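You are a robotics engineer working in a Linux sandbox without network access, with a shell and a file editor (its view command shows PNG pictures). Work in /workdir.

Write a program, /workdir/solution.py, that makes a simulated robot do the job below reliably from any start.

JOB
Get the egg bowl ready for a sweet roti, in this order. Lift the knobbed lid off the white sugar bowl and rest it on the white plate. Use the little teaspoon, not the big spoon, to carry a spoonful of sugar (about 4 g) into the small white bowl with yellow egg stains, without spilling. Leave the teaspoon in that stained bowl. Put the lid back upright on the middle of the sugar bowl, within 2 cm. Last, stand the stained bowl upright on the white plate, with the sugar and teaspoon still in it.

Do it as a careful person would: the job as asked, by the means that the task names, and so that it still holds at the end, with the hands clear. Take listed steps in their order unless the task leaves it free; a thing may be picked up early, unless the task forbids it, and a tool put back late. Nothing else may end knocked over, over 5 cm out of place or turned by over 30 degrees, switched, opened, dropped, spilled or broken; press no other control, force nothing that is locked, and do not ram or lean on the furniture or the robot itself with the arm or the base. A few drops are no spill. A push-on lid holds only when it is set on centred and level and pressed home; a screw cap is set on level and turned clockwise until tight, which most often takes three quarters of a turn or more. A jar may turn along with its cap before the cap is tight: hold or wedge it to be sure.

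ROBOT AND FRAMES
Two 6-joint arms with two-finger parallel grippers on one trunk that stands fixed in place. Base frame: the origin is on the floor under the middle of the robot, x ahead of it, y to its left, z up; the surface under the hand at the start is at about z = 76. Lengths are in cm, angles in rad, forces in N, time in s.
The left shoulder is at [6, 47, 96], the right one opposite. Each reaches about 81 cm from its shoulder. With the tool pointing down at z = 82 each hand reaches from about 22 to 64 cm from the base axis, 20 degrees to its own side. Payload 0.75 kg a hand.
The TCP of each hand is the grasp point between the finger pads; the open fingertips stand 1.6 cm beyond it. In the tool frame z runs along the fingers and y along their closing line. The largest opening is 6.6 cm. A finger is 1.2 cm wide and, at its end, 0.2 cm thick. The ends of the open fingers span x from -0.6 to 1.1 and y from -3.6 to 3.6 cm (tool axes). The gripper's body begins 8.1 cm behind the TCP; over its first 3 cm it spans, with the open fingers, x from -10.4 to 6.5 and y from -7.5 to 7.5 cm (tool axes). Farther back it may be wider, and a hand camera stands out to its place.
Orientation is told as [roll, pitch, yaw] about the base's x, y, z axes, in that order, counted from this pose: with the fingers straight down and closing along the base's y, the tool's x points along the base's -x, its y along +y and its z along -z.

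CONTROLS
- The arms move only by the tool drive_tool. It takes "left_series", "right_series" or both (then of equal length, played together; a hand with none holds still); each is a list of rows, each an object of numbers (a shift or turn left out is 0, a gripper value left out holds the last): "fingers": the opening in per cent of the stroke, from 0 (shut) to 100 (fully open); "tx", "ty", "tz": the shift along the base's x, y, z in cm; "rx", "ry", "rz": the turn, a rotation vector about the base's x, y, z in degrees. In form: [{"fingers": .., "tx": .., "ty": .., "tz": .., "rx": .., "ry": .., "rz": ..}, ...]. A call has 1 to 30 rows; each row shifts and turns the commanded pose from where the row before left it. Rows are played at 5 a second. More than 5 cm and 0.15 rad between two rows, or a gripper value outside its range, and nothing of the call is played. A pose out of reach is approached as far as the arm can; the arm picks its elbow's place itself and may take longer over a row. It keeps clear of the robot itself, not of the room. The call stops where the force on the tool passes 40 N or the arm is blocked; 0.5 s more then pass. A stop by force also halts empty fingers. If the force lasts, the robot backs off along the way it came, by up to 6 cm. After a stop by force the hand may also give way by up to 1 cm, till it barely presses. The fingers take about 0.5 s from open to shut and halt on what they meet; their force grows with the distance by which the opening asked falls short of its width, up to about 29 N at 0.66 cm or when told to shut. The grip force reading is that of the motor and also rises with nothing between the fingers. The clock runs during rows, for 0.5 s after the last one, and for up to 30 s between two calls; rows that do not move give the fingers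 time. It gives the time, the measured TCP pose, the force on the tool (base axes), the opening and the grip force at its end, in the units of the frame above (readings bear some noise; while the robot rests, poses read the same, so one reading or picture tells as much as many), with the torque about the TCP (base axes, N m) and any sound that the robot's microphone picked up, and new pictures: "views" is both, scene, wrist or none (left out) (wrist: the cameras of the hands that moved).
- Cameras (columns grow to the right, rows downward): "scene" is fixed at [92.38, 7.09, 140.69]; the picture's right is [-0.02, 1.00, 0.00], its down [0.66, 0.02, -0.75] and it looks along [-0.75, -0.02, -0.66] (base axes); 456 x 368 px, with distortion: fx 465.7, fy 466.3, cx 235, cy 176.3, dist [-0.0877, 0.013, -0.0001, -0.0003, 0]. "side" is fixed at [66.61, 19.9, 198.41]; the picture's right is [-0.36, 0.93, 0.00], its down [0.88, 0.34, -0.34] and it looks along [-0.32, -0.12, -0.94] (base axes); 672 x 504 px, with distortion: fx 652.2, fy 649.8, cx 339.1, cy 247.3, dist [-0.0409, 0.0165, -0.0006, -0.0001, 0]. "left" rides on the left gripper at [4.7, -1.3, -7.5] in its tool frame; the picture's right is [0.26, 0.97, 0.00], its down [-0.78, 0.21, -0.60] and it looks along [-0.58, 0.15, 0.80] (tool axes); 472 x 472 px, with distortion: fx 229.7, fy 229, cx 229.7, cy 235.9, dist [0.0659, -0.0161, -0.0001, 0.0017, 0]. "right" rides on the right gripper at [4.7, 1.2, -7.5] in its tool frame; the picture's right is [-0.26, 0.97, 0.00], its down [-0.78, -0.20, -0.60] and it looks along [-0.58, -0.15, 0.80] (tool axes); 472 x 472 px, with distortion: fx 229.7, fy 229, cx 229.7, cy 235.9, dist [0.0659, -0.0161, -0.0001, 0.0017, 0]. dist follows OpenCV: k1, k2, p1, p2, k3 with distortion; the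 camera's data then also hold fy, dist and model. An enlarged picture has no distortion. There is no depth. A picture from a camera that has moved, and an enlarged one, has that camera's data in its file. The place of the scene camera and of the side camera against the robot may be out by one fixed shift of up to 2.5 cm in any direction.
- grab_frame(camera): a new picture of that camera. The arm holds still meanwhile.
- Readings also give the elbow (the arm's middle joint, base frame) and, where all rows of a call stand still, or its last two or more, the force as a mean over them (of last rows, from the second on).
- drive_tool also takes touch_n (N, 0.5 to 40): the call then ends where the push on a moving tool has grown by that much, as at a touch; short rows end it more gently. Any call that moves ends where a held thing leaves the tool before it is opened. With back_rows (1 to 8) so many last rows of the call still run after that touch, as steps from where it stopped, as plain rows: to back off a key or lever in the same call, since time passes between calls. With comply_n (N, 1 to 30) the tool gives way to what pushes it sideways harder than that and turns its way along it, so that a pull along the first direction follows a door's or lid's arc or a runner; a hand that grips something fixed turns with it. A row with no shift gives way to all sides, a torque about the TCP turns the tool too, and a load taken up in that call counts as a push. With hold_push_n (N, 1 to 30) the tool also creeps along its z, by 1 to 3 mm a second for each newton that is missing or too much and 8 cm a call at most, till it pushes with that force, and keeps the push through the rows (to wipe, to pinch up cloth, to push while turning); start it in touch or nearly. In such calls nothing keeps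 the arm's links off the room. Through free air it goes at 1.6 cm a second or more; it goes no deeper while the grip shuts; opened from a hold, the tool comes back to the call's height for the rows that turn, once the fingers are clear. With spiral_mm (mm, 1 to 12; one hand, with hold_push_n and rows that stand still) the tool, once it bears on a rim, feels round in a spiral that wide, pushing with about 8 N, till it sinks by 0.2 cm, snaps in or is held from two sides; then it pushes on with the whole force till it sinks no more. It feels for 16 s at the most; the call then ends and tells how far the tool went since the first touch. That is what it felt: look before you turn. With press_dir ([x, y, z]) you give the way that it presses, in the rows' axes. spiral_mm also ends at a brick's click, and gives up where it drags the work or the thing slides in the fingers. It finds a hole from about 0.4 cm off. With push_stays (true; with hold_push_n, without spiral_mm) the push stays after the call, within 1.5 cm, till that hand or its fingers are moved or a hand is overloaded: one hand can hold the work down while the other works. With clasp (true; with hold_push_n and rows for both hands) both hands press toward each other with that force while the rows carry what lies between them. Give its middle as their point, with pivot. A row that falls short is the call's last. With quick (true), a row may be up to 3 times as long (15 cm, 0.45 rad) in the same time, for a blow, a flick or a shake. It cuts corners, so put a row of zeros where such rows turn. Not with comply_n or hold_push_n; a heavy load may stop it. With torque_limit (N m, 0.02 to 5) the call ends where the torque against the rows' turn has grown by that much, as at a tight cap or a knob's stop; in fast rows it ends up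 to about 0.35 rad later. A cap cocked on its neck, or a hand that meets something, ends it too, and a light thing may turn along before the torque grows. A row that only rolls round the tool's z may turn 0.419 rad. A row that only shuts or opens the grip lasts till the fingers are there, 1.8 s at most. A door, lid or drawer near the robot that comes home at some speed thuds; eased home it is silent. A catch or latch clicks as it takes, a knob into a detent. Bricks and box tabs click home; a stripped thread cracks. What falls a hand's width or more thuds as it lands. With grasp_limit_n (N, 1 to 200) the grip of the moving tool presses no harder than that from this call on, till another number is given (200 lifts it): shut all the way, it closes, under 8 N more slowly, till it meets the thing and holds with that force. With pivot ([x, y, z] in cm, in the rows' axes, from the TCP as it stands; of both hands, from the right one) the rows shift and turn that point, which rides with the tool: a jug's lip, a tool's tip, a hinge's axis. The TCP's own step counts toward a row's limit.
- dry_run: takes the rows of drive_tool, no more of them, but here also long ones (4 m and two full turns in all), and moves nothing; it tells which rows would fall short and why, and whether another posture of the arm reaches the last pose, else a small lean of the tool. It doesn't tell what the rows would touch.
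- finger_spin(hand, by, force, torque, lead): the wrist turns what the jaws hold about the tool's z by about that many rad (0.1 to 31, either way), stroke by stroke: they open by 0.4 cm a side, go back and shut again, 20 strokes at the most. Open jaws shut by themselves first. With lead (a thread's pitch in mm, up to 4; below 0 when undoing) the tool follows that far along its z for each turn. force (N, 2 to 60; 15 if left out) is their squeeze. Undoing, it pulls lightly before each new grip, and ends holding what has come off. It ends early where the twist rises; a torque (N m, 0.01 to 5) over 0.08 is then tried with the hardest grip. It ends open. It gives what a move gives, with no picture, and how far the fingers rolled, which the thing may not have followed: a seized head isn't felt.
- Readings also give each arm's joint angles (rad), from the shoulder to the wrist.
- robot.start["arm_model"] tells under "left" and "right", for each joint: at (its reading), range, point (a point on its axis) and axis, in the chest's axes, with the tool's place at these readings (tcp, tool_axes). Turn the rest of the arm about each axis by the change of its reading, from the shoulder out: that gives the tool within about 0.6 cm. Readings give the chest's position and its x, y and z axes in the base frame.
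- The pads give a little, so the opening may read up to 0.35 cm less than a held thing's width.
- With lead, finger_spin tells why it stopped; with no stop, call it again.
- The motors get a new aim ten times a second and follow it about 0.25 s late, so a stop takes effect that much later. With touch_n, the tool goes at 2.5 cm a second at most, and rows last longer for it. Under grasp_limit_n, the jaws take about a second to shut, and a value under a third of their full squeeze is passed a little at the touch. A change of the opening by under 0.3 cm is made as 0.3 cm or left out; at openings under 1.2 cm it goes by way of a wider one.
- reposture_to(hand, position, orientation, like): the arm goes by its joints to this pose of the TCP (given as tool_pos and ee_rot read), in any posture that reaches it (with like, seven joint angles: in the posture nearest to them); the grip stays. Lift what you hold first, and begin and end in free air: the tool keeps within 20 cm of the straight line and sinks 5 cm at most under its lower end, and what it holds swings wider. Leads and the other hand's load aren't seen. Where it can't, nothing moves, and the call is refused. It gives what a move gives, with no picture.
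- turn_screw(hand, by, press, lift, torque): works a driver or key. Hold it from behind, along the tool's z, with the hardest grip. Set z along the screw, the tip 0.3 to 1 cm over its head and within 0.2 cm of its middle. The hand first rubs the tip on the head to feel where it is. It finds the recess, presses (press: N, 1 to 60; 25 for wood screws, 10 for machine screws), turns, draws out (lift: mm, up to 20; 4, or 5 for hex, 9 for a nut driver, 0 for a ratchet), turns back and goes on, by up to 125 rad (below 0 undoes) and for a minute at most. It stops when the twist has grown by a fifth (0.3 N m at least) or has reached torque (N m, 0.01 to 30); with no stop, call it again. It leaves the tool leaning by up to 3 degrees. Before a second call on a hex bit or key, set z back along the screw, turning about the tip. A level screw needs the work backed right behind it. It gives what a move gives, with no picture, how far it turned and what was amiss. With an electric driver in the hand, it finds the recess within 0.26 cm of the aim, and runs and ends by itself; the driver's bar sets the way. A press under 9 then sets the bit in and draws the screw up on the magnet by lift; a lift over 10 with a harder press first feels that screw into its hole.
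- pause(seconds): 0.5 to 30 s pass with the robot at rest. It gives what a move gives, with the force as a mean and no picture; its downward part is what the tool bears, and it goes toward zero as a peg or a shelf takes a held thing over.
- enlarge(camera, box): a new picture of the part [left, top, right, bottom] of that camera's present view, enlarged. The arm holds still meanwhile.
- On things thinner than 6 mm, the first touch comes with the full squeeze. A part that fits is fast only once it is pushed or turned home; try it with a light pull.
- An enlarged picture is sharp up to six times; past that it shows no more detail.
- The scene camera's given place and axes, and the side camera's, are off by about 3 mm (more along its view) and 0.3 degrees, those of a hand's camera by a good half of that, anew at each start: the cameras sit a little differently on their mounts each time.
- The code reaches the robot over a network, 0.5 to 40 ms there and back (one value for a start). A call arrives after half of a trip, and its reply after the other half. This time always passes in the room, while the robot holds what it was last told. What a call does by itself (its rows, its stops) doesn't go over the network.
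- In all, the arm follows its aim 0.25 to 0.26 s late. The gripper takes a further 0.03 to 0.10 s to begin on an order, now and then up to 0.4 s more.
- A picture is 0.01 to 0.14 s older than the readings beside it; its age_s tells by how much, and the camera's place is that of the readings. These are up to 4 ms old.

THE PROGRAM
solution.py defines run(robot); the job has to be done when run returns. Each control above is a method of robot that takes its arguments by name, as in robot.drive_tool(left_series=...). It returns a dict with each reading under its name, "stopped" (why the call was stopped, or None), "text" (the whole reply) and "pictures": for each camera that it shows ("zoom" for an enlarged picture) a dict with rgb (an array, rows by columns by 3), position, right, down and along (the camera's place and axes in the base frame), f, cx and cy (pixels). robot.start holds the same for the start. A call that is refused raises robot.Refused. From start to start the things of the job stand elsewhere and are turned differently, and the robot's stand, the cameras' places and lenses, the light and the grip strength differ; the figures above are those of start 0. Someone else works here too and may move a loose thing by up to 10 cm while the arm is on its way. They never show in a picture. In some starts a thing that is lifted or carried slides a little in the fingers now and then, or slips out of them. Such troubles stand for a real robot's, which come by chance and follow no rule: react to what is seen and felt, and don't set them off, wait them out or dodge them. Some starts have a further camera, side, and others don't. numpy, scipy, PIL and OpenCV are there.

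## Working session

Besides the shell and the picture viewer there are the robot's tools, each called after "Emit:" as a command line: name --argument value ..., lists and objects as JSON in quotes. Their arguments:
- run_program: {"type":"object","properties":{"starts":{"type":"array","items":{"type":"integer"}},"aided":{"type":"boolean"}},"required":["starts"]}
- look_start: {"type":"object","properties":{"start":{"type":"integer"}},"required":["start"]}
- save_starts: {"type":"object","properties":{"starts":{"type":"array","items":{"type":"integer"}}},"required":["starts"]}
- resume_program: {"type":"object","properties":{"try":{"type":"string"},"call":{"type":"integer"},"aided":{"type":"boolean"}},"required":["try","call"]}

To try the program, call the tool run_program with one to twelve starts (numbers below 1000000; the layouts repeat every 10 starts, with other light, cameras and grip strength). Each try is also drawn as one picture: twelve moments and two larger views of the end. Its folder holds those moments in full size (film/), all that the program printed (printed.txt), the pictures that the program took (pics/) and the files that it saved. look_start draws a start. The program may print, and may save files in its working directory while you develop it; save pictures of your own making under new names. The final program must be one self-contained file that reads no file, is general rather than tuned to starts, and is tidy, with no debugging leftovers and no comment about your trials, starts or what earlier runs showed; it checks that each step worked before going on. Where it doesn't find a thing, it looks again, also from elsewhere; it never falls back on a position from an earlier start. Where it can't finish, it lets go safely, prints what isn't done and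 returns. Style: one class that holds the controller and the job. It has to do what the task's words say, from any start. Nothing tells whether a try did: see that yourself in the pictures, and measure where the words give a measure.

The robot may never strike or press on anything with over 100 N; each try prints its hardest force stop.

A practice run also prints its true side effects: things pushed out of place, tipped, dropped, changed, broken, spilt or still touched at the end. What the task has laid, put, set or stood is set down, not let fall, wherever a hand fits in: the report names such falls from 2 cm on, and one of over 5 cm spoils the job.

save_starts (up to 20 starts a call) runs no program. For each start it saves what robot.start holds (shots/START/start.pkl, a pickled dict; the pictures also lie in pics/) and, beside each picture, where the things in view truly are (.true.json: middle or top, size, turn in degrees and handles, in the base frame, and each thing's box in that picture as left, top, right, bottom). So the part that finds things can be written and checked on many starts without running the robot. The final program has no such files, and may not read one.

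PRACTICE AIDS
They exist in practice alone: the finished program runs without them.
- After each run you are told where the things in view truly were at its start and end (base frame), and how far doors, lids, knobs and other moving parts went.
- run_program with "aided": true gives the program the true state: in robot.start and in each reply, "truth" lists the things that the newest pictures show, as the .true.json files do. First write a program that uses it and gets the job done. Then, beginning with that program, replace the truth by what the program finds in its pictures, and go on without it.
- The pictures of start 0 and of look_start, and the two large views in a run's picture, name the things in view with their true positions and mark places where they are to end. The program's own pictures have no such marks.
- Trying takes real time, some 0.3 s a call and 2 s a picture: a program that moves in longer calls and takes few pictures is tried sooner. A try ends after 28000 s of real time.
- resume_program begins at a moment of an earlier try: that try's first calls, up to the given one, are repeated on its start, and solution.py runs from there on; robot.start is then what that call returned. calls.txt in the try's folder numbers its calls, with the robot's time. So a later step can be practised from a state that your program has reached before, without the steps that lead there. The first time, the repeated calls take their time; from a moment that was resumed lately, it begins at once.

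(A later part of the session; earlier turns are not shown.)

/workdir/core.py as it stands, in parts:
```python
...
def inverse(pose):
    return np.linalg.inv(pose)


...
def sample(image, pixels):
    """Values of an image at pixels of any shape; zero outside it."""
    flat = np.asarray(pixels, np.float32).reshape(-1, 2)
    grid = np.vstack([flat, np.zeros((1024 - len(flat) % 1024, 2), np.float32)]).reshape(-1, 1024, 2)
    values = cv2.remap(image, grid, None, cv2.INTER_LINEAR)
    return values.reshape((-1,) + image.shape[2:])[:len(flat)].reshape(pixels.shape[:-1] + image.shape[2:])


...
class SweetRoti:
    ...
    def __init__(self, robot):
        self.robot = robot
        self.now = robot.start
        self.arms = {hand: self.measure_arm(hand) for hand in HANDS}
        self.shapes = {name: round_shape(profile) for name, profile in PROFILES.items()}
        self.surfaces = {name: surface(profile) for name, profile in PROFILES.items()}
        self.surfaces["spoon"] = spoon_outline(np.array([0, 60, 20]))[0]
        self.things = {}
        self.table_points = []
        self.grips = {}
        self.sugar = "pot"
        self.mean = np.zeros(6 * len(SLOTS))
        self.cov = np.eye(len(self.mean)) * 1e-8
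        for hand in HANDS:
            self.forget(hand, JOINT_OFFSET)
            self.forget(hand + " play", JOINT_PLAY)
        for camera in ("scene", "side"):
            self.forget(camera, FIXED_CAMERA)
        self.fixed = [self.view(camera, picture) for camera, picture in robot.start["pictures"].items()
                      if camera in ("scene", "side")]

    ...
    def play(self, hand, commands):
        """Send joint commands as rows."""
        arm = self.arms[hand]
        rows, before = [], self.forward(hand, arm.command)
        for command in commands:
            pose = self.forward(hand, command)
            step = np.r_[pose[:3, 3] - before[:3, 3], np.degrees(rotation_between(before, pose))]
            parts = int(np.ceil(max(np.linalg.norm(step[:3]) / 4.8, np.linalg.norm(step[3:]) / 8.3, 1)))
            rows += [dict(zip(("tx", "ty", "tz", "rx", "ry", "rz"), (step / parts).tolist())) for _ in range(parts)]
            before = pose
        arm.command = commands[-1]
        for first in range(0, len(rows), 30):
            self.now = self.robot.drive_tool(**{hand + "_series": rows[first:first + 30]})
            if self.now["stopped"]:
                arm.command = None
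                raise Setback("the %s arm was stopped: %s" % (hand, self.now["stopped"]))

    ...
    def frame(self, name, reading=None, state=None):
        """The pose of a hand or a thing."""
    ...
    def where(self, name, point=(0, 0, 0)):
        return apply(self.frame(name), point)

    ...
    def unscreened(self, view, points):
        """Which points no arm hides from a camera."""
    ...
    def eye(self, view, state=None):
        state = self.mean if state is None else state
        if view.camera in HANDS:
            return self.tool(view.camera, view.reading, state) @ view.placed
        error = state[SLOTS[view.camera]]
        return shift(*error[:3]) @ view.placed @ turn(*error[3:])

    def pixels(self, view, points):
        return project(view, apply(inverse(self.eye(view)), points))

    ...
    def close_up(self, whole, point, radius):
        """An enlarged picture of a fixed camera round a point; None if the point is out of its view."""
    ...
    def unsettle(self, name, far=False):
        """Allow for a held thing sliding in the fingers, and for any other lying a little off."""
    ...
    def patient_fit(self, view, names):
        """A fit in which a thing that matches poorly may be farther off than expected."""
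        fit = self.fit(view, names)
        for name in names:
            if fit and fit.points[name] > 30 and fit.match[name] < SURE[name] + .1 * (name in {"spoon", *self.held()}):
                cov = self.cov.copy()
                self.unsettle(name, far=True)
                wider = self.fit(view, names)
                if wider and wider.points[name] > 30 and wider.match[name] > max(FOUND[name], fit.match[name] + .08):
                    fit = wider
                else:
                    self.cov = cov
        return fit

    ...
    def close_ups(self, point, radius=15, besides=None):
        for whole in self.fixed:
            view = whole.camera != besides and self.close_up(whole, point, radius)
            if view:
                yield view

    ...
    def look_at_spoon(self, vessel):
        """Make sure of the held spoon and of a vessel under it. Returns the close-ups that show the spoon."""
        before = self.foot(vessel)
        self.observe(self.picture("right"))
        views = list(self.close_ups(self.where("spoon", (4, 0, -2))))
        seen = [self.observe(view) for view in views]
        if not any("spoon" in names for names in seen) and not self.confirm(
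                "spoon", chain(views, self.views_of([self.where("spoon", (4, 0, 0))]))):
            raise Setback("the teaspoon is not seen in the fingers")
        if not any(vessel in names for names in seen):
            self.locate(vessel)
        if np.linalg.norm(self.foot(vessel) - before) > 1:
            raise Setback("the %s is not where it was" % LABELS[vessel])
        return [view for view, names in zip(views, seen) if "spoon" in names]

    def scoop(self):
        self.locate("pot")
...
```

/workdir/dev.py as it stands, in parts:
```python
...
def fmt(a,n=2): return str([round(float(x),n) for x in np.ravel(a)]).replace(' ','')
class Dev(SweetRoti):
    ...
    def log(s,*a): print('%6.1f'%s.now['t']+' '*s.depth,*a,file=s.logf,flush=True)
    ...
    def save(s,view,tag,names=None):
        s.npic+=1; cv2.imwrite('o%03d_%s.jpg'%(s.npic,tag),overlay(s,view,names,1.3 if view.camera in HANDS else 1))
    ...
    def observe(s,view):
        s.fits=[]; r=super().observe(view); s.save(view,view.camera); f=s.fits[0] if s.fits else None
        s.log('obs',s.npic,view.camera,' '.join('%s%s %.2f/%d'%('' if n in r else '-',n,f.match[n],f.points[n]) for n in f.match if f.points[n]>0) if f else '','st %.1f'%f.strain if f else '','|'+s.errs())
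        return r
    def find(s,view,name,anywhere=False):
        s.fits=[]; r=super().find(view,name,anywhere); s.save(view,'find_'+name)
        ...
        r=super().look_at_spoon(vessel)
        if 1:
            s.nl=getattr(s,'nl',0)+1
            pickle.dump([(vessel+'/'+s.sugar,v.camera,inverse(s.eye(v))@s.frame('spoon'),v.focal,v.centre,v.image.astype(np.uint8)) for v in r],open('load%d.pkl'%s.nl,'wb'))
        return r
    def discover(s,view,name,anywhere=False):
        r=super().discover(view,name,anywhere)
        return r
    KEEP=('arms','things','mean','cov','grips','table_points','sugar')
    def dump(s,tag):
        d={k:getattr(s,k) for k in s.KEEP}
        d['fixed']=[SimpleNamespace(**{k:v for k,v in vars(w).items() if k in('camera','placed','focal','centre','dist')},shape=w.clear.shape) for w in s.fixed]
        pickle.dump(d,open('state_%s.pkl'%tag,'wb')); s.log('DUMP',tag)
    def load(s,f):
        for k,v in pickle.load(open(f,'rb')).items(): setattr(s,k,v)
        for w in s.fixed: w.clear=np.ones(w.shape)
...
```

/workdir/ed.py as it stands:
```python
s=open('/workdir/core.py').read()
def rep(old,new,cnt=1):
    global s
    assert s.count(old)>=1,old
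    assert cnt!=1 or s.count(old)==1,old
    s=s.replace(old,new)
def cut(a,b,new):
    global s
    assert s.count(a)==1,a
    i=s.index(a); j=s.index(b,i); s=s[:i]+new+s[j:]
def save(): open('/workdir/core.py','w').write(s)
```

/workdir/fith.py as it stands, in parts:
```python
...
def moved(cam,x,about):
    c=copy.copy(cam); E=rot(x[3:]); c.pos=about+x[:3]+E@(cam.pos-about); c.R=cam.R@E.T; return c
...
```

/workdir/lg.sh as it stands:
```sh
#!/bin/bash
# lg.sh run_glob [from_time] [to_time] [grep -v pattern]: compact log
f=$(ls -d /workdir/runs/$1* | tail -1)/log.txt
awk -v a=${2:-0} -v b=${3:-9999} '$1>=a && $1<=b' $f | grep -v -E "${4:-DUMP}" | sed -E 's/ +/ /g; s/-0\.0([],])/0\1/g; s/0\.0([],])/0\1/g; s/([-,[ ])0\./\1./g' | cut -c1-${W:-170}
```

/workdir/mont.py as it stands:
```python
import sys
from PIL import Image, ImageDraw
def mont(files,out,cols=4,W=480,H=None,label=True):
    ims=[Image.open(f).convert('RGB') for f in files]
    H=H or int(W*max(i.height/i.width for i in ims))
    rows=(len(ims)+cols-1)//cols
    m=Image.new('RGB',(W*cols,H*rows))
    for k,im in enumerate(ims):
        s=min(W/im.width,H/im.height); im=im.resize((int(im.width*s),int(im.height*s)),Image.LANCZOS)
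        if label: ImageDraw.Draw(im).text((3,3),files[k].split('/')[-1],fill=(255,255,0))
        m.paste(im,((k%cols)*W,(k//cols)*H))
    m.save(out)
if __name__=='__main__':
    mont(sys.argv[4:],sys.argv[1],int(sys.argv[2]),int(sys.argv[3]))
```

View /workdir/pics/a.png

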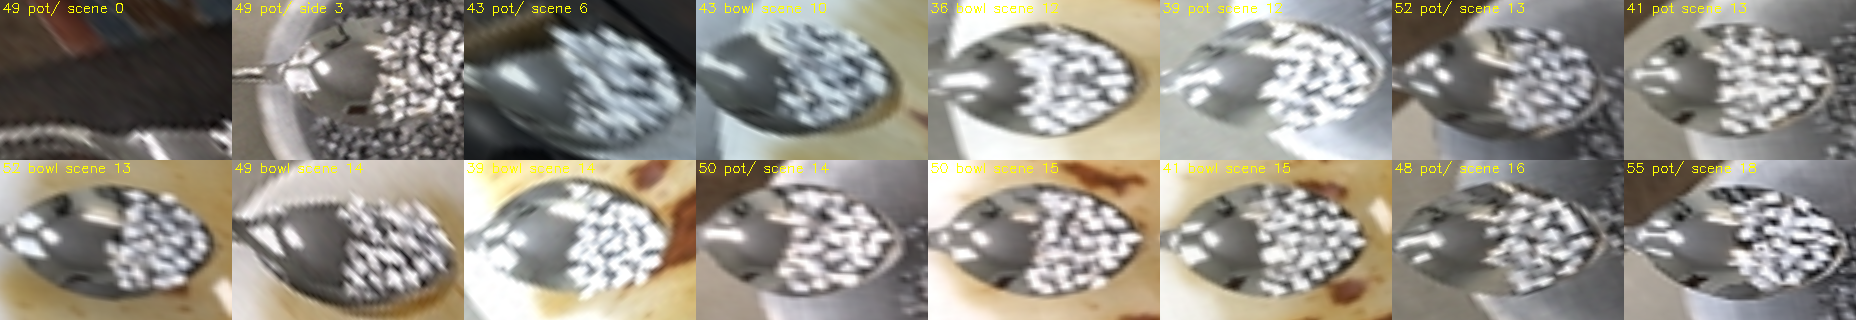

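```bash
cd /workdir && W=300 ./lg.sh 026_start49 110 175 "DUMP| grip" | sed -E 's/\| .*(spoon\[[^]]*\][t0-9/]*).*/| \1/; s/ F \[[^]]*\]//' | cut -c1-130 | grep -A22 "> scoop"; cat runs/026_start49/pics/000_scene.json | tr -d ' \n' | cut -c1-300
```

```text
 125.5 > scoop
 125.5 obs 36 scene bowl .81/140 pot .82/116 -plate .93/14 spoon .61/147 st 1.3 | spoon[-.4,-.1,-.2]t1/4
 130.2 go r [35.3,-20.9,94.7] err [-.03,-.02,-.06] w .64 dt 5
 130.2 obs 37 right -lid .41/16 pot .61/116 -plate .97/14 st 1.3 | spoon[-.4,0,-.3]t20/21
 133.6 go r [37.5,-18.8,91.5] err [.07,.01,0] w .64 dt 3
 133.6 obs 38 right pot .60/54 st .2 | spoon[-.5,-.1,-.2]t35/36
 133.6 obs 39 scene bowl .83/96 pot .78/122 spoon .60/145 st 1.6 | spoon[-.3,0,-.1]t36/36
 133.6 obs 40 side bowl .90/49 pot .70/212 -spoon .33/140 st 2.0 | spoon[-.3,.2,0]t35/36
 140.5 go r [39.1,-18.3,88.8] err [-.11,.02,-.03] w .64 dt 7
 155.3 go r [36.3,-20.3,85.4] err [.19,-.06,.08] w .64 dt 15
 155.3 obs 41 right -bowl .92/7 lid .78/26 pot .59/40 plate .57/35 st 1.2 | spoon[-.3,.1,0]t3/5
 155.3 obs 42 scene bowl .86/119 pot .74/121 spoon .61/153 st .8 | spoon[-.4,.1,.1]t2/5
 155.3 obs 43 side bowl .96/61 pot .76/214 spoon .38/140 st .6 | spoon[-.6,0,1.0]t11/5
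 155.3 > pour
 155.3 obs 44 scene bowl .84/140 lid .84/94 pot .77/121 plate .71/28 spoon .51/153 st 2.3 | spoon[-.9,-.3,-.2]t8/5
 164.3 go r [43.4,-7.1,85.9] err [0,.03,-.11] w .64 dt 9
 164.3 obs 45 right bowl .70/91 lid .55/19 pot .69/44 -plate .46/36 st 1.3 | spoon[-.9,-.3,-.1]t3/7
 164.3 obs 46 scene bowl .86/140 lid .88/23 pot .72/89 plate .95/17 spoon .54/151 st 1.7 | spoon[-.8,-.2,-.1]t0/7
 164.3 obs 47 side bowl .88/74 pot .77/97 plate .97/17 spoon .38/140 st .8 | spoon[-.3,.1,-.1]t2/7
 174.7 go r [49.2,-8.0,85.8] err [-.01,.1,-.14] w .64 dt 10
 174.7 > lay_spoon -30
 174.7 obs 48 right bowl .69/29 st 1.4 | spoon[-.6,.3,-.2]t81/84
 174.7 obs 49 scene bowl .88/140 -lid 1.00/12 pot .80/104 -plate .68/14 spoon .61/152 st 1.3 | spoon[-.5,.2,-.1]t87/84
{"position":[45.51,68.68,129.53],"right":[-0.9657,0.2596,0.0],"down":[0.1396,0.5193,-0.8431],"along":[-0.2189,-0.8142,-0.5377],"f":418.5,"cx":235.0,"cy":176.3,"fy":419.1,"dist":[-0.0877,0.013,-0.0001,-0.0003,0],"model":"radial","age_s":0.123}
```

```bash
cd /workdir && python3 - <<'E'
from ed import *
rep('''        self.table_points = []
''','''        self.just_seen = set()
        self.table_points = []
''')
rep('''        arm.command = commands[-1]
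''','''        arm.command = commands[-1]
        while self.just_seen:
            self.unsettle(self.just_seen.pop())
''')
rep('''        """A fit in which a thing that matches poorly may be farther off than expected."""
        fit = self.fit(view, names)
        for name in names:
''','''        """A fit in which a thing that matches poorly, and was not just seen, may be farther off than expected."""
        fit = self.fit(view, names)
        for name in sorted(set(names) - self.just_seen):
''')
rep('''                    for name in names:
                        if fit.points[name] > 15:
                            self.unsettle(name)
''','''                    self.just_seen |= {name for name in seen if fit.points[name] > 30}
                    for name in set(names) - self.just_seen:
                        if fit.points[name] > 15:
                            self.unsettle(name)
''')
rep('''        """Make sure of the held spoon and of a vessel under it. Returns the close-ups that show the spoon."""
''','''        """Make sure of the held spoon and of a vessel under it."""
''')
rep('''        return [view for view, names in zip(views, seen) if "spoon" in names]

''','''
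    def graininess(self):
        """How speckled the front of the spoon's hollow looks, against its brightness, to each camera that sees it."""
        along, across = np.meshgrid(np.arange(-1.6, 1.6, .04), np.arange(-1.4, 1.4, .04))
        points = self.where("spoon", np.dstack([5.3 + along, across, np.ones_like(along)]))
        front, values = np.hypot(along, across / .8) < 1, []
        for view in self.close_ups(points.mean((0, 1)), 6):
            if self.unscreened(view, points[front]).all():
                grey = cv2.GaussianBlur(sample(view.image.mean(2), self.pixels(view, points)), (0, 0), .8)
                speckle = np.sqrt(np.abs(cv2.cornerMinEigenVal(grey, 9)))
                values.append(np.percentile(speckle[front], 35) / (np.median(grey[front]) + 30))
        return values

''')
save()
s=open('dev.py').read()
a=s.index("        if 1:\n"); b=s.index("        return r\n    def discover")
s=s[:a]+"""        s.cus=[]; g=s.graininess(); s.log('GRAIN',vessel,s.sugar,fmt(g,3),[v.camera for v in s.cus]); s.nl=getattr(s,'nl',0)+1
        pickle.dump([(vessel+'/'+s.sugar,v.camera,inverse(s.eye(v))@s.frame('spoon'),v.focal,v.centre,v.image.astype(np.uint8)) for v in s.cus],open('load%d.pkl'%s.nl,'wb'))
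"""+s[b:]
s=s.replace("    def discover(","""    def close_up(s,*a):
        v=super().close_up(*a); s.cus=getattr(s,'cus',[])[-3:]+([v] if v else []); return v
    def discover(""")
s=s.replace("KEEP=('arms',","KEEP=('just_seen','arms',")
open('dev.py','w').write(s)
E
cat > sumry.sh <<'E'
#!/bin/bash
# sumry.sh RUN : setbacks, late finds, grain values
for d in /workdir/runs/$1*; do echo "== $(basename $d) $(tail -1 $d/log.txt | cut -c1-7) $(grep -h GRAIN $d/log.txt | sed -E 's/.*GRAIN \w+ (\w)\w* (\[[^]]*\]).*/\1\2/; s/0\././g' | tr '\n' ' ')"; grep -h -E "SETBACK|FIND|PRINT Stop" $d/log.txt | awk '$1>16 || /SETBACK/' | sed -E 's/ +/ /g; s/([ -])0\./\1./g' | cut -c1-${W:-130} | head -${N:-6}; done
E
chmod +x sumry.sh
```

```text
(no output)
```

Emit:
run_program --starts '[44,49,43,54,57,58,63,64]' --aided true

```text
start 44: the program ran to its end; ended at 278 s after 210 calls; force stops 0; side effects: none; picture: runs/028_start44/film.png
truly, at the start (base frame, cm): sugar bowl lid middle [43.0, -20.0, 83.6], turned 90.0 degrees; used plate middle [35.1, 12.2, 77.0], turned -92.0 degrees; teaspoon middle [34.7, -15.9, 76.7], turned -94.0 degrees; sugar bowl middle [43.0, -20.0, 79.2], turned 90.0 degrees; small white bowl middle [49.0, -6.9, 79.1], turned 90.0 degrees; eggshell chip middle [52.0, 1.6, 76.2], turned 90.0 degrees; square steel pan middle [66.0, 2.4, 81.0], turned 56.0 degrees; big-blistered roti middle [62.3, -38.2, 80.4]; steel spoon middle [55.4, -13.8, 76.7], turned 27.0 degrees; dough ball middle [39.5, 44.1, 78.1]
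truly, at the end (base frame, cm): sugar bowl lid middle [43.1, -19.9, 83.6], turned 89.0 degrees; used plate middle [35.1, 12.2, 77.0], turned -92.0 degrees; teaspoon middle [38.1, 13.4, 81.4], turned -164.0 degrees; sugar bowl middle [43.0, -20.0, 79.2], turned 90.0 degrees; small white bowl middle [35.1, 11.8, 79.7], turned 149.0 degrees; dough ball middle [39.5, 44.1, 78.1]; dough ball middle [39.2, 52.6, 78.1]; dough ball middle [47.9, 44.5, 78.1]; dough tray middle [43.5, 53.0, 76.9], turned 92.0 degrees; dough ball middle [39.0, 61.2, 78.1]; dough ball middle [47.6, 53.0, 78.1]; gas knob middle [29.3, -54.3, 66.0], turned to 0.0 degrees (shut 0.0, open 150.0); dough ball middle [47.4, 61.6, 78.1]; big-blistered roti middle [62.3, -38.2, 80.4]
truly, parts that move: gas knob turns from 0 (shut) to 150 (open) degrees: 0 at the start, 0 to 0 on the way, 0 at the end

start 49: the program ran to its end; ended at 326 s after 235 calls; force stops 0; side effects: none; picture: runs/028_start49/film.png
truly, at the start (base frame, cm): sugar bowl lid middle [43.0, -15.0, 83.6], turned 90.0 degrees; used plate middle [36.8, 21.5, 77.0], turned -95.0 degrees; teaspoon middle [33.6, -1.9, 76.7], turned 121.0 degrees; sugar bowl middle [43.0, -15.0, 79.2], turned 90.0 degrees; small white bowl middle [49.0, -1.9, 79.1], turned 90.0 degrees; eggshell chip middle [52.0, 6.6, 76.2], turned 90.0 degrees; steel spoon middle [55.4, -8.8, 76.7], turned 27.0 degrees; square steel pan middle [66.0, 7.4, 81.0], turned 56.0 degrees; big-blistered roti middle [62.3, -33.2, 80.4]
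truly, at the end (base frame, cm): sugar bowl lid middle [43.0, -15.1, 83.6], turned 92.0 degrees; used plate middle [36.8, 21.5, 77.0], turned -95.0 degrees; teaspoon middle [39.7, 19.1, 81.5], turned 121.0 degrees; sugar bowl middle [43.0, -15.1, 79.2], turned 91.0 degrees; small white bowl middle [37.0, 21.5, 79.7], turned 99.0 degrees; dough ball middle [39.5, 49.1, 78.1]; dough ball middle [39.2, 57.6, 78.1]; dough ball middle [47.9, 49.5, 78.1]; dough tray middle [43.5, 58.0, 76.9], turned 92.0 degrees; gas knob middle [29.3, -49.3, 66.0], turned to 0.0 degrees (shut 0.0, open 150.0); dough ball middle [47.6, 58.0, 78.1]; dough ball middle [39.0, 66.2, 78.1]; big-blistered roti middle [62.3, -33.2, 80.4]; dough ball middle [47.4, 66.6, 78.1]; dark-freckled roti middle [61.7, -49.7, 80.3]
truly, parts that move: gas knob turns from 0 (shut) to 150 (open) degrees: 0 at the start, 0 to 0 on the way, 0 at the end

start 43: the program ran to its end; ended at 398 s after 289 calls; force stops 0; side effects: none; picture: runs/028_start43/film.png
truly, at the start (base frame, cm): sugar bowl lid middle [43.0, -15.0, 83.6], turned 90.0 degrees; used plate middle [41.7, 22.0, 77.0], turned 166.0 degrees; teaspoon middle [32.7, -1.9, 76.7], turned -124.0 degrees; sugar bowl middle [43.0, -15.0, 79.2], turned 90.0 degrees; small white bowl middle [49.0, -1.9, 79.1], turned 90.0 degrees; eggshell chip middle [52.0, 6.6, 76.2], turned 90.0 degrees; steel spoon middle [55.4, -8.8, 76.7], turned 27.0 degrees
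truly, at the end (base frame, cm): sugar bowl lid middle [43.3, -14.9, 83.6], turned 88.0 degrees; used plate middle [41.7, 22.0, 77.0], turned 166.0 degrees; teaspoon middle [44.9, 19.3, 81.7], turned 133.0 degrees; sugar bowl middle [43.3, -15.0, 79.2], turned 92.0 degrees; small white bowl middle [42.0, 22.0, 79.7], turned 104.0 degrees; dough ball middle [39.5, 49.2, 78.1]; dough ball middle [39.2, 57.6, 78.1]; dough ball middle [47.9, 49.5, 78.1]; dough tray middle [43.5, 58.0, 76.9], turned 92.0 degrees; gas knob middle [29.3, -49.2, 66.0], turned to 0.0 degrees (shut 0.0, open 150.0); dough ball middle [47.6, 58.0, 78.1]; dough ball middle [38.9, 66.2, 78.1]; dough ball middle [47.4, 66.6, 78.1]; big-blistered roti middle [62.3, -33.2, 80.4]
truly, parts that move: gas knob turns from 0 (shut) to 150 (open) degrees: 0 at the start, 0 to 0 on the way, 0 at the end

start 54: the program ran to its end; ended at 297 s after 221 calls; force stops 0; side effects: none; picture: runs/028_start54/film.png
truly, at the start (base frame, cm): sugar bowl lid middle [43.0, -20.0, 83.6], turned 90.0 degrees; used plate middle [35.1, 12.2, 77.0], turned -92.0 degrees; teaspoon middle [34.7, -15.9, 76.7], turned -94.0 degrees; sugar bowl middle [43.0, -20.0, 79.2], turned 90.0 degrees; small white bowl middle [49.0, -6.9, 79.1], turned 90.0 degrees; eggshell chip middle [52.0, 1.6, 76.2], turned 90.0 degrees; square steel pan middle [66.0, 2.4, 81.0], turned 56.0 degrees; steel spoon middle [55.4, -13.8, 76.7], turned 27.0 degrees; dough ball middle [39.5, 44.1, 78.1]
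truly, at the end (base frame, cm): sugar bowl lid middle [42.9, -19.9, 83.6], turned 88.0 degrees; used plate middle [35.1, 12.2, 77.0], turned -92.0 degrees; teaspoon middle [38.6, 9.8, 81.8], turned 137.0 degrees; sugar bowl middle [42.9, -19.9, 79.2], turned 90.0 degrees; small white bowl middle [35.1, 12.5, 79.7], turned 116.0 degrees; dough ball middle [39.5, 44.1, 78.1]; dough ball middle [39.2, 52.6, 78.1]; dough ball middle [47.9, 44.5, 78.1]; dough tray middle [43.5, 53.0, 76.9], turned 92.0 degrees; dough ball middle [39.0, 61.2, 78.1]; dough ball middle [47.6, 53.0, 78.1]; gas knob middle [29.3, -54.3, 66.0], turned to 0.0 degrees (shut 0.0, open 150.0); dough ball middle [47.4, 61.6, 78.1]; big-blistered roti middle [62.3, -38.2, 80.4]
truly, parts that move: gas knob turns from 0 (shut) to 150 (open) degrees: 0 at the start, 0 to 0 on the way, 0 at the end

start 57: the program ran to its end; ended at 290 s after 211 calls; force stops 0; side effects: none; picture: runs/028_start57/film.png
truly, at the start (base frame, cm): sugar bowl lid middle [43.0, -15.0, 83.6], turned 90.0 degrees; used plate middle [40.0, 20.4, 77.0], turned -175.0 degrees; teaspoon middle [33.2, -2.1, 76.7], turned 125.0 degrees; sugar bowl middle [43.0, -15.0, 79.2], turned 90.0 degrees; small white bowl middle [49.0, -1.9, 79.1], turned 90.0 degrees; steel spoon middle [55.4, -8.8, 76.7], turned 27.0 degrees; big-blistered roti middle [62.3, -33.2, 80.4]; eggshell chip middle [52.0, 6.6, 76.2], turned 90.0 degrees; dark-freckled roti middle [61.7, -49.7, 80.3]
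truly, at the end (base frame, cm): sugar bowl lid middle [43.2, -15.3, 83.6], turned 88.0 degrees; used plate middle [40.0, 20.4, 77.0], turned -175.0 degrees; teaspoon middle [42.5, 18.2, 81.4], turned 130.0 degrees; sugar bowl middle [43.1, -15.2, 79.2], turned 89.0 degrees; small white bowl middle [40.2, 20.4, 79.7], turned 100.0 degrees; dough ball middle [39.5, 49.1, 78.1]; dough ball middle [39.2, 57.6, 78.1]; dough ball middle [47.9, 49.5, 78.1]; dough tray middle [43.5, 58.0, 76.9], turned 92.0 degrees; gas knob middle [29.3, -49.3, 66.0], turned to 0.0 degrees (shut 0.0, open 150.0); dough ball middle [47.6, 58.0, 78.1]; dough ball middle [39.0, 66.2, 78.1]; big-blistered roti middle [62.3, -33.2, 80.4]; dough ball middle [47.4, 66.6, 78.1]; dark-freckled roti middle [61.7, -49.7, 80.3]
truly, parts that move: gas knob turns from 0 (shut) to 150 (open) degrees: 0 at the start, 0 to 0 on the way, 0 at the end

start 58: the program ran to its end; ended at 249 s after 180 calls; force stops 0; side effects: none; picture: runs/028_start58/film.png
truly, at the start (base frame, cm): sugar bowl lid middle [43.0, -15.0, 83.6], turned 90.0 degrees; used plate middle [40.7, 16.3, 77.0], turned -5.0 degrees; teaspoon middle [32.2, -8.3, 76.7], turned -60.0 degrees; sugar bowl middle [43.0, -15.0, 79.2], turned 90.0 degrees; small white bowl middle [49.0, -1.9, 79.1], turned 90.0 degrees; eggshell chip middle [52.0, 6.6, 76.2], turned 90.0 degrees; steel spoon middle [55.4, -8.8, 76.7], turned 27.0 degrees; square steel pan middle [66.0, 7.4, 81.0], turned 56.0 degrees; big-blistered roti middle [62.3, -33.2, 80.4]; dough ball middle [39.5, 49.1, 78.1]
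truly, at the end (base frame, cm): sugar bowl lid middle [43.1, -15.1, 83.6], turned 86.0 degrees; used plate middle [40.7, 16.3, 77.0], turned -5.0 degrees; teaspoon middle [43.1, 13.6, 81.5], turned 125.0 degrees; sugar bowl middle [43.1, -15.1, 79.2], turned 89.0 degrees; small white bowl middle [40.8, 16.3, 79.7], turned 100.0 degrees; dough ball middle [39.5, 49.1, 78.1]; dough ball middle [39.2, 57.6, 78.1]; dough ball middle [47.9, 49.5, 78.1]; dough tray middle [43.5, 58.0, 76.9], turned 92.0 degrees; gas knob middle [29.3, -49.3, 66.0], turned to 0.0 degrees (shut 0.0, open 150.0); dough ball middle [47.6, 58.0, 78.1]; dough ball middle [39.0, 66.2, 78.1]; dough ball middle [47.4, 66.6, 78.1]; big-blistered roti middle [62.3, -33.2, 80.4]; dark-freckled roti middle [61.7, -49.7, 80.3]
truly, parts that move: gas knob turns from 0 (shut) to 150 (open) degrees: 0 at the start, 0 to 0 on the way, 0 at the end

start 63: the program ran to its end; ended at 370 s after 232 calls; force stops 0; side effects: none; picture: runs/028_start63/film.png
truly, at the start (base frame, cm): sugar bowl lid middle [43.0, -15.0, 83.6], turned 90.0 degrees; used plate middle [41.7, 22.0, 77.0], turned 166.0 degrees; teaspoon middle [32.7, -1.9, 76.7], turned -124.0 degrees; sugar bowl middle [43.0, -15.0, 79.2], turned 90.0 degrees; small white bowl middle [49.0, -1.9, 79.1], turned 90.0 degrees; eggshell chip middle [52.0, 6.6, 76.2], turned 90.0 degrees; steel spoon middle [55.4, -8.8, 76.7], turned 27.0 degrees
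truly, at the end (base frame, cm): sugar bowl lid middle [43.1, -15.0, 83.6], turned 95.0 degrees; used plate middle [41.7, 22.0, 77.0], turned 166.0 degrees; teaspoon middle [45.9, -10.7, 76.5], turned 13.0 degrees; sugar bowl middle [43.0, -15.0, 79.2], turned 90.0 degrees; small white bowl middle [41.9, 21.9, 79.7], turned 106.0 degrees; dough ball middle [39.5, 49.1, 78.1]; dough ball middle [39.2, 57.6, 78.1]; dough ball middle [47.9, 49.5, 78.1]; dough tray middle [43.5, 58.0, 76.9], turned 92.0 degrees; gas knob middle [29.3, -49.3, 66.0], turned to 0.0 degrees (shut 0.0, open 150.0); big-blistered roti middle [62.3, -33.2, 80.4]
truly, parts that move: gas knob turns from 0 (shut) to 150 (open) degrees: 0 at the start, 0 to 0 on the way, 0 at the end

start 64: the program ran to its end; ended at 274 s after 193 calls; force stops 0; side effects: spilled 3 ml or g; something was spilt; teaspoon was let fall 2 cm into its place; picture: runs/028_start64/film.png
truly, at the start (base frame, cm): sugar bowl lid middle [43.0, -20.0, 83.6], turned 90.0 degrees; used plate middle [35.1, 12.2, 77.0], turned -92.0 degrees; teaspoon middle [34.7, -15.9, 76.7], turned -94.0 degrees; sugar bowl middle [43.0, -20.0, 79.2], turned 90.0 degrees; small white bowl middle [49.0, -6.9, 79.1], turned 90.0 degrees; eggshell chip middle [52.0, 1.6, 76.2], turned 90.0 degrees; steel spoon middle [55.4, -13.8, 76.7], turned 27.0 degrees
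truly, at the end (base frame, cm): sugar bowl lid middle [43.1, -19.9, 83.6], turned 82.0 degrees; used plate middle [35.1, 12.2, 77.0], turned -92.0 degrees; teaspoon middle [32.3, 9.8, 81.5], turned 57.0 degrees; sugar bowl middle [43.1, -19.9, 79.2], turned 90.0 degrees; small white bowl middle [35.2, 12.1, 79.7], turned 94.0 degrees; dough ball middle [39.5, 44.2, 78.1]; dough ball middle [39.2, 52.6, 78.1]; dough ball middle [47.9, 44.5, 78.1]; dough tray middle [43.5, 53.0, 76.9], turned 92.0 degrees; dough ball middle [38.9, 61.2, 78.1]; dough ball middle [47.6, 53.0, 78.1]; gas knob middle [29.3, -54.2, 66.0], turned to 0.0 degrees (shut 0.0, open 150.0); dough ball middle [47.4, 61.6, 78.1]; big-blistered roti middle [62.3, -38.2, 80.4]
truly, parts that move: gas knob turns from 0 (shut) to 150 (open) degrees: 0 at the start, 0 to 0 on the way, 0 at the end
```

```bash
cd /workdir && ./sumry.sh 028
```

```text
== 028_start43  398.0  p[.016,.013] s[.06,.146] s[.1,.135] b[.01,.003] 
 290.8 FIND 81 scene pot False .34/1.0 .34/1.0 .37/1.0 .34/0.7 
 290.8 FIND 83 side pot False .28/1.0 .67/1.0 .23/1.0 .17/1.0 
 297.8 FIND 85 right pot True .31/1.0 .28/1.0 .13/0.7 .28/1.0 [44.3,-14.6,76.0] None
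 297.8 FIND 89 scene pot True .38/1.0 .32/1.0 .35/1.0 .38/0.7 [44.3,-14.5,76.0] None
 303.4 FIND 93 scene pot True .37/1.0 .31/1.0 .35/1.0 .27/0.7 [44.3,-14.6,76.0] None
 308.7 FIND 96 scene pot True .38/1.0 .32/1.0 .36/1.0 .25/0.8 [44.3,-14.5,76.0] None
== 028_start44  277.1  p[.014] s[.071,.087] s[.088] b[.011,.001] 
 55.3 FIND 22 scene lid False .25/0.1 .43/0.2 .89/0.1 .90/0.1 .35/0.6 .98/0.1 
 55.3 FIND 26 scene spoon False .65/0.1 .11/0.3 .16/0.3 
 55.3 FIND 29 scene spoon False .64/0.1 .14/0.3 .19/0.3 
 101.3 FIND 36 scene spoon False .51/0.1 .38/0.5 .28/0.5 .16/0.9 
 113.7 FIND 41 scene spoon False .57/0.9 .55/0.9 .17/1.0 .42/0.7 
 117.3 FIND 45 scene spoon False .36/0.8 .41/0.8 .16/1.0 .33/0.7 
== 028_start49  325.2  p[.016,.016] s[.105,.119] s[.12,.133] b[.005,.003] 
 130.6 SETBACK take_spoon the right arm was stopped: stopped in row 9 (right hand): the held thing left the tool; the commanded po
== 028_start54  294.9  p[.008] s[.104,.156] s[.112,.149] b[.011] 
 107.6 FIND 32 scene bowl True .87/1.0 .41/0.9 .87/1.0 .87/1.0 .25/0.7 .43/0.9 .34/0.8 [53.8,-7.5,76.0] None
 107.6 SETBACK pick the egg bowl is not where it was
 207.1 FIND 58 scene spoon False .39/1.0 .40/1.0 .37/1.0 .30/1.0 .25/0.5 
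 207.1 FIND 63 scene lid False .69/0.2 .17/1.0 
 249.1 FIND 72 scene pot True .46/1.0 .70/0.3 .21/1.0 .13/1.0 [42.2,-19.7,76.0] None
 249.1 FIND 74 scene lid True .25/1.0 .53/1.0 .27/1.0 .31/1.0 .52/1.0 .47/1.0 .80/1.0 [42.3,-19.7,81.8] pot
== 028_start57  288.5  p[.011,.013] s[.116,.129] s[.125,.132] b[.005,.011] 
 65.8 FIND 23 scene plate False .56/1.0 .62/1.0 .21/0.7 .54/1.0 
 288.5 FIND 87 scene spoon False .49/1.0 .19/1.0 .20/0.9 .20/0.9 
== 028_start58  247.8  p[.015,.014] s[.127,.138] s[.132,.147] b[.013,.01] 
== 028_start63  370.3  p[.014,.02] s[.136,.125] s[.133,.132] b[.006,.014] 
 192.7 FIND 53 scene spoon True .33/1.0 .47/0.9 .35/1.0 .26/1.0 .59/1.0 [52.0,-5.7,80.8] bowl
 284.2 FIND 81 scene spoon False .22/0.9 .24/0.9 .24/1.0 .22/0.9 
 284.2 FIND 83 side spoon False .32/1.0 .23/1.0 .18/0.8 .26/1.0 .37/0.7 
 284.2 FIND 85 scene spoon False .29/1.0 .24/1.0 .47/1.0 .18/1.0 
 294.1 FIND 91 scene spoon False .19/0.9 .24/0.9 .24/0.9 .25/0.9 
 294.1 FIND 93 side spoon False .28/1.0 .21/1.0 .28/1.0 .20/1.0 .20/1.0 
== 028_start64  273.1  p[.019,.01] s[.105,.127] 
 29.4 FIND 19 scene pot True .45/1.0 .27/1.0 .42/0.5 .21/1.0 [42.5,-20.7,76.0] None
 58.7 FIND 27 scene lid False .22/1.0 
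 58.7 FIND 31 scene spoon False .25/0.3 
 58.7 FIND 34 scene spoon False .20/0.2 
 168.4 SETBACK pour the teaspoon slipped out
 181.5 FIND 56 scene spoon True .29/1.0 .26/1.0 .28/1.0 .25/1.0 .60/1.0 [45.0,-9.5,80.6] bowl
```

```bash
cd /workdir && cat > k.sh <<'E'
#!/bin/bash
# k.sh RUN t0 t1 thing [skip]
W=400 /workdir/lg.sh $1 $2 $3 "${5:-DUMP}" | sed -E "s/\| .*($4\[[^]]*\][t0-9/]*).*/| \1/; s/\| .*\].*\].*//; s/ dt [0-9]+//" | cut -c1-${C:-135}
E
chmod +x k.sh; ./k.sh 028_start63 172 285 spoon "DUMP|GRAIN" | head -75
```

```text
 180.3 go r [50.3,-8.2,85.8] err [-.05,.09,.13] F [12.0,9.0,-7.0] w .66
 180.3 > lay_spoon -45
 180.3 obs 48 right bowl .46/34 -pot .03/2 st 1.3 | spoon[1.1,-.3,.1]t81/80
 180.3 obs 49 scene bowl .90/105 pot .84/68 -plate .96/6 spoon .53/141 st 2.2 | spoon[1.0,-.2,.2]t82/80
 180.3 obs 50 side bowl .88/71 -pot .99/9 spoon .49/121 st 1.3 | spoon[.9,-.2,.1]t82/80
 185.1 go r [51.9,-8.0,85.9] err [.08,-.03,-.01] F [-15.0,-13.0,1.0] w .66
 186.4 go r [51.9,-8.0,84.9] err [.03,-.09,-.12] F [1.0,1.0,6.0] w .66
 187.7 grip r 2.0 1.97
 189.6 go r [50.6,-9.3,87.7] err [0,-.02,-.15] F [16.0,14.0,-6.0] w 1.97
 191.0 go r [49.5,-10.2,93.2] err [-.14,-.12,-.2] F [1.0,3.0,-7.0] w 1.97
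 192.7 grip r 6.6 6.6
 192.7 obs 51 right bowl .78/101 lid .70/113 pot .86/57 plate .95/94 spoon .44/155 st 2.3 | spoon[1.4,-1.3,.4]t43/38
 192.7 obs 52 scene bowl .91/110 pot .92/111 -spoon .40/140 st 1.3 | spoon[1.3,-1.5,.9]t43/38
 192.7 teaspoon False .67+0.47 [56.6,-9.0,76.0]
 192.7 FIND 53 scene spoon True .33/1.0 .47/0.9 .35/1.0 .26/1.0 .59/1.0 [52.0,-5.7,80.8] bowl
 192.7 obs 54 side bowl .92/76 pot .94/18 -plate .97/3 spoon .63/127 st 1.5 | spoon[.8,-.2,0]t38/38
 192.7 obs 55 scene bowl .90/109 lid .87/100 pot .91/111 plate .99/72 spoon .60/140 st .4 | spoon[.8,-.2,0]t38/38
 192.7 > move lid pot
 192.7 obs 56 scene bowl .90/109 pot .92/111 spoon .63/140 st .3 | spoon[.8,-.2,0]t38/38
 192.7 obs 57 scene bowl .90/33 lid .86/100 plate .98/72 st .4 | spoon[.8,-.2,0]t38/38
 192.7 > pick left lid [.91] .0
 200.2 go r [25.0,-38.0,102.0] err [.16,-.08,-.03] F [10,6.0,3.0] w 6.6
 200.2 > sight_in left
 204.2 go l [40.5,23.2,90] err [-.14,.08,-.03] F [1.0,-1.0,8.0] w 6.54
 204.2 obs 58 left bowl .69/108 lid .65/55 pot .65/53 plate .75/34 spoon .50/44 st 1.3 | spoon[.9,-.2,0]t38/38
 205.9 grip l 4.0 3.94
 208.7 go l [39.8,23.6,82.6] err [.07,.07,.09] F [2.0,-2.0,9.0] w 3.94
 208.7 obs 59 left bowl .61/36 lid .71/119 -pot .59/10 plate .92/52 st 1.1 | spoon[.9,-.2,0]t38/38
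 211.4 go l [41.4,22.5,81.1] err [.08,-.03,.09] F [5.0,-3.0,-3.0] w 3.94
 211.4 obs 60 left bowl .66/26 lid .57/111 plate .93/28 st .8 | spoon[.9,-.2,0]t38/38
 213.6 go l [42.4,21.8,80.2] err [.07,0,.02] F [-6.0,5.0,9.0] w 3.94
 214.9 grip l 0 1.67
 214.9 > set_down left pot
 227.9 go l [43.8,-15.0,87.9] err [-.24,.04,-.24] F [-14.0,26.0,1.0] w 1.7
 228.8 go l [43.8,-15.0,87.9] err [-.1,-.02,-.03] F [-5.0,7.0,-2.0] w 1.7
 228.8 obs 61 left lid .49/98 pot .52/55 -spoon .70/14 st 2.0 | spoon[1.0,-.3,0]t37/38
 232.3 go l [44.1,-15.5,86.4] err [.07,.1,-.13] F [-14.0,26.0,2.0] w 1.7
 232.3 obs 62 left lid .66/96 pot .64/63 -spoon .58/14 st 1.5 | spoon[1.0,-.3,0]t38/38
 234.5 go l [44.1,-15.5,86.3] err [.02,.02,-.05] F [-8.0,13.0,-4.0] w 1.7
 235.9 go l [44.1,-15.5,85.2] err [.03,0,.3] F [-6.0,12.0,6.0] w 1.7
 237.2 grip l 3.0 3.01
 240.1 go l [42.7,-13.1,87.4] err [.08,0,.02] F [16.0,-26.0,-6.0] w 2.99
 241.4 go l [42.4,-12.5,92.8] err [-.05,-.08,.1] F [7.0,-13.0,-7.0] w 2.99
 242.3 grip l 6.6 6.6
 242.3 obs 63 left -bowl .01/4 lid .83/65 pot .79/33 spoon .51/36 st 1.5 | spoon[.9,-.2,-.1]t38/38
 242.3 obs 64 scene bowl .88/108 lid .75/97 pot .86/88 spoon .55/140 st 2.0 | spoon[.8,-.3,0]t38/38
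 242.3 obs 65 scene bowl .90/109 lid .80/97 pot .89/88 spoon .53/140 st .8 | spoon[.8,-.3,-.1]t38/38
 242.3 obs 66 scene bowl .90/109 lid .82/95 pot .91/88 plate .99/72 spoon .57/140 st .6 | spoon[.8,-.3,-.1]t37/38
 242.3 > move bowl plate
 242.3 obs 67 scene bowl .93/32 plate .98/72 st .3 | spoon[.8,-.3,-.1]t37/38
 242.3 obs 68 scene bowl .89/109 lid .81/95 pot .87/87 plate .97/17 spoon .56/140 st .8 | spoon[.8,-.3,-.1]t37/38
 242.3 > pick left bowl [.31,1.57,0] 1.5707963267948966
 242.3 > sight_in left
 247.6 go l [45.6,3.1,92.3] err [.14,-.03,.24] F [1.0,-2.0,-7.0] w 6.6
 247.6 obs 69 left bowl .91/71 -plate .98/13 spoon .59/140 st 1.2 | spoon[.9,-.1,-.1]t37/38
 249.2 grip l 3.0 2.99
 250.9 go l [45.4,3.3,85.3] err [.1,-.07,.16] F [3.0,-2.0,6.0] w 2.99
 250.9 obs 70 left bowl .78/44 spoon .63/105 st .7 | spoon[.8,-.1,0]t37/38
 253.5 go l [45.9,2.8,82.9] err [-.01,-.07,.07] F [-12.0,15.0,1.0] w 2.99
 253.5 obs 71 left bowl .78/27 -plate .03/3 spoon .52/78 st 1.5 | spoon[.9,-.2,-.1]t38/38
 258.4 go l [46.2,2.4,81.5] err [-.1,.07,-.02] F [9.0,-11.0,0] w 2.99
 260.1 grip l 0 .26
 260.1 > set_down left plate
 269.3 go l [37.9,25.2,84.7] err [-.03,.06,-.11] F [1.0,-1.0,6.0] w .24
 270.2 go l [37.9,25.2,84.7] err [.02,0,-.12] F [-1.0,2.0,-11.0] w .24
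 270.2 obs 72 left -bowl .54/10 -plate .98/13 -spoon .24/67 st 1.4 | spoon[-.8,29.8,7.3]t37/173
 270.2 obs 73 scene bowl .23/111 plate .92/51 -spoon .19/153 st 1.1 | spoon[-.3,30.3,5.2]t35/173
 274.6 go l [37.2,25.2,84.5] err [.01,0,-.18] F [9.0,-9.0,-9.0] w .24
 274.6 obs 74 left bowl .86/48 -plate .95/13 -spoon .17/88 st 3.4 | spoon[-1.1,30.2,5.4]t39/173
 274.6 obs 75 scene bowl .88/112 plate .91/53 st 1.2 | spoon[-1.1,30.3,5.4]t39/173
 276.6 go l [37.5,25.3,84.6] err [-.02,.07,-.09] F [11.0,-10,-8.0] w .24
 278.3 go l [37.5,25.3,83.5] err [.02,-.04,.18] F [-2.0,1.0,9.0] w .24
 279.6 grip l 1.6 1.53
 281.5 go l [36.4,26.1,86.8] err [-.05,-.14,.04] F [11.0,-9.0,-7.0] w 1.53
 283.2 go l [34.4,27.2,92.2] err [-.02,.01,.1] F [6.0,-4.0,-8.0] w 1.53
```

```bash
cd /workdir && ./k.sh 028_start64 125 182 spoon | head -40
```

```text
 125.8 go r [36.5,-5.0,77.8] err [-.11,-.04,-.07] F [6.0,9.0,-11.0] w 1.99
 127.1 grip r 0 .63
 129.7 go r [36.4,-5.1,81.8] err [-.13,-.23,-.23] F [5.0,7.0,-10] w .63
 129.7 > scoop
 129.7 obs 46 scene bowl .95/122 pot .93/109 spoon .59/95 st .7 | spoon[-.4,.3,0]t1/18
 137.8 go r [34.6,-25.6,94.2] err [-.13,-.11,-.08] F [-2.0,0,5.0] w .63
 137.8 obs 47 right lid .46/23 pot .61/109 plate .94/19 st .8 | spoon[-.5,0,0]t21/28
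 141.2 go r [37.0,-23.9,91.1] err [-.03,-.14,-.02] F [-12.0,-9.0,-2.0] w .63
 141.2 obs 48 right pot .66/32 st .6 | spoon[-.4,.1,-.1]t35/40
 141.2 obs 49 scene bowl .93/54 pot .85/165 spoon .56/98 st .6 | spoon[-.4,.1,0]t35/40
 141.2 obs 50 side bowl .86/55 pot .81/206 spoon .41/49 st 1.4 | spoon[-.4,.3,.1]t34/40
 141.2 GRAIN pot pot [.019,.01] ['scene', 'side']
 147.2 go r [38.2,-22.7,88.7] err [-.05,.07,-.13] F [-14.0,-11.0,-1.0] w .63
 161.4 go r [35.9,-25.1,85.0] err [-.06,.14,.02] F [9.0,6.0,-9.0] w .63
 161.4 obs 51 right -bowl .45/14 pot .69/50 -plate .34/17 st .9 | spoon[-.5,.1,-.1]t2/20
 161.4 obs 52 scene bowl .89/78 pot .86/165 spoon .61/106 st .7 | spoon[-.5,.1,0]t2/20
 161.4 obs 53 side bowl .89/75 pot .83/208 -spoon .39/94 st 1.1 | spoon[-.5,0,0]t2/20
 161.4 GRAIN pot spoon [.105,.127] ['scene', 'side']
 161.4 > pour
 161.4 obs 54 scene bowl .94/122 pot .86/165 plate .98/16 spoon .51/64 st .6 | spoon[-.5,0,0]t2/20
 168.4 go r [42.7,-12.6,85.1] err [-.09,.07,-.08] F [-10,-10,2.0] w .13
 168.4 SETBACK pour the teaspoon slipped out
 168.4 PRINT Setback: the teaspoon slipped out.
 168.4 > regroup
 170.7 grip l 6.6 6.59
 172.1 grip r 2 2.04
 174.2 go r [40.8,-14.2,87.5] err [.04,-.14,.02] F [12.0,9.0,-8.0] w 2.04
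 175.8 go r [39.9,-15.2,92.5] err [-.08,-.03,0] F [5.0,6.0,-7.0] w 2.04
 176.9 grip r 6.6 6.59
 177.7 grip r 6.6 6.59
 181.5 go r [25.0,-38.0,102.0] err [0,.04,-.04] F [11.0,6.0,3.0] w 6.59
 181.5 obs 55 scene bowl .92/122 pot .85/166 -plate .99/12 -spoon .38/90 st 2.1 | spoon[-1.9,-.6,-4.4]t0/40
 181.5 FIND 56 scene spoon True .29/1.0 .26/1.0 .28/1.0 .25/1.0 .60/1.0 [45.0,-9.5,80.6] bowl
 181.5 obs 57 side bowl .91/75 lid .82/40 pot .84/206 plate .88/35 spoon .50/140 st 1.4 | spoon[-.4,.2,-.1]t39/40
 181.5 obs 58 scene bowl .90/122 pot .72/166 plate .98/22 spoon .48/132 st .7 | spoon[-.4,.2,-.1]t39/40
 181.5 > add_sugar
 181.5 obs 59 scene bowl .92/122 pot .85/166 -plate .95/9 spoon .60/132 st .4 | spoon[-.4,.2,-.1]t39/40
 181.5 obs 60 scene bowl .90/122 pot .73/166 plate .98/22 spoon .48/131 st .6 | spoon[-.4,.2,-.1]t39/40
 181.5 > move lid pot
 181.5 obs 61 scene bowl .90/122 pot .84/166 spoon .58/131 st .5 | spoon[-.4,.2,-.1]t39/40
```

```bash
cd /workdir && ./k.sh 028_start64 108 130 spoon | head -30; cd runs/028_start64; python3 ../../mont.py ../../pics/a.png 4 1800 o044* o045* o047* o049* o050* o051* o052* o053*
```

```text
 109.4 go r [34.8,-6.3,87.9] err [-.12,.06,.1] F [8.0,14.0,-6.0] w 6.57
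 109.4 obs 41 right bowl .78/120 lid .52/103 plate .89/37 spoon .57/120 st 2.0 | spoon[-.2,.4,0]t0/18
 111.1 grip r 2.0 1.99
 114.4 go r [34.5,-6.5,80.7] err [-.27,-.09,-.14] F [-1.0,-2.0,5.0] w 1.99
 114.4 obs 42 right bowl .69/26 -lid .65/13 -pot .77/5 plate .52/22 st .6 | spoon[-.2,.4,0]t0/18
 114.4 obs 43 scene bowl .94/122 pot .91/116 plate .98/20 spoon .59/140 st .7 | spoon[-.3,.3,0]t0/18
 116.4 go r [35.8,-5.6,78.8] err [-.04,.06,0] F [-8.0,-9.0,8.0] w 1.99
 116.4 obs 44 right -bowl .96/12 -plate .97/5 st .6 | spoon[-.3,.3,0]t0/18
 116.4 obs 45 scene bowl .94/122 pot .90/91 plate .98/20 spoon .51/108 st .4 | spoon[-.4,.3,0]t0/18
 118.2 go r [36.5,-5.0,78.7] err [-.05,-.04,-.09] F [-7.0,-10,7.0] w 1.99
 120.0 go r [36.5,-5.0,78.2] err [.01,-.16,-.11] F [-3.0,-9.0,5.0] w 1.99
 121.5 go r [36.5,-5.0,78.0] err [-.01,-.17,-.17] F [-3.0,-8.0,6.0] w 1.99
 123.0 go r [36.5,-5.0,77.8] err [0,-.16,-.08] F [-2.0,-4.0,6.0] w 1.99
 124.6 go r [36.5,-5.0,77.6] err [.06,-.09,.18] F [-4.0,-8.0,6.0] w 2.02
 125.8 go r [36.5,-5.0,77.8] err [-.11,-.04,-.07] F [6.0,9.0,-11.0] w 1.99
 127.1 grip r 0 .63
 129.7 go r [36.4,-5.1,81.8] err [-.13,-.23,-.23] F [5.0,7.0,-10] w .63
 129.7 > scoop
 129.7 obs 46 scene bowl .95/122 pot .93/109 spoon .59/95 st .7 | spoon[-.4,.3,0]t1/18
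```

View /workdir/pics/a.png

```text
read_image /workdir/pics/a.png failed: ret.returncode=1, ret.stderr=b'convert: the picture is 7200x3600 pixels; each side may be at most 4096\n'
```

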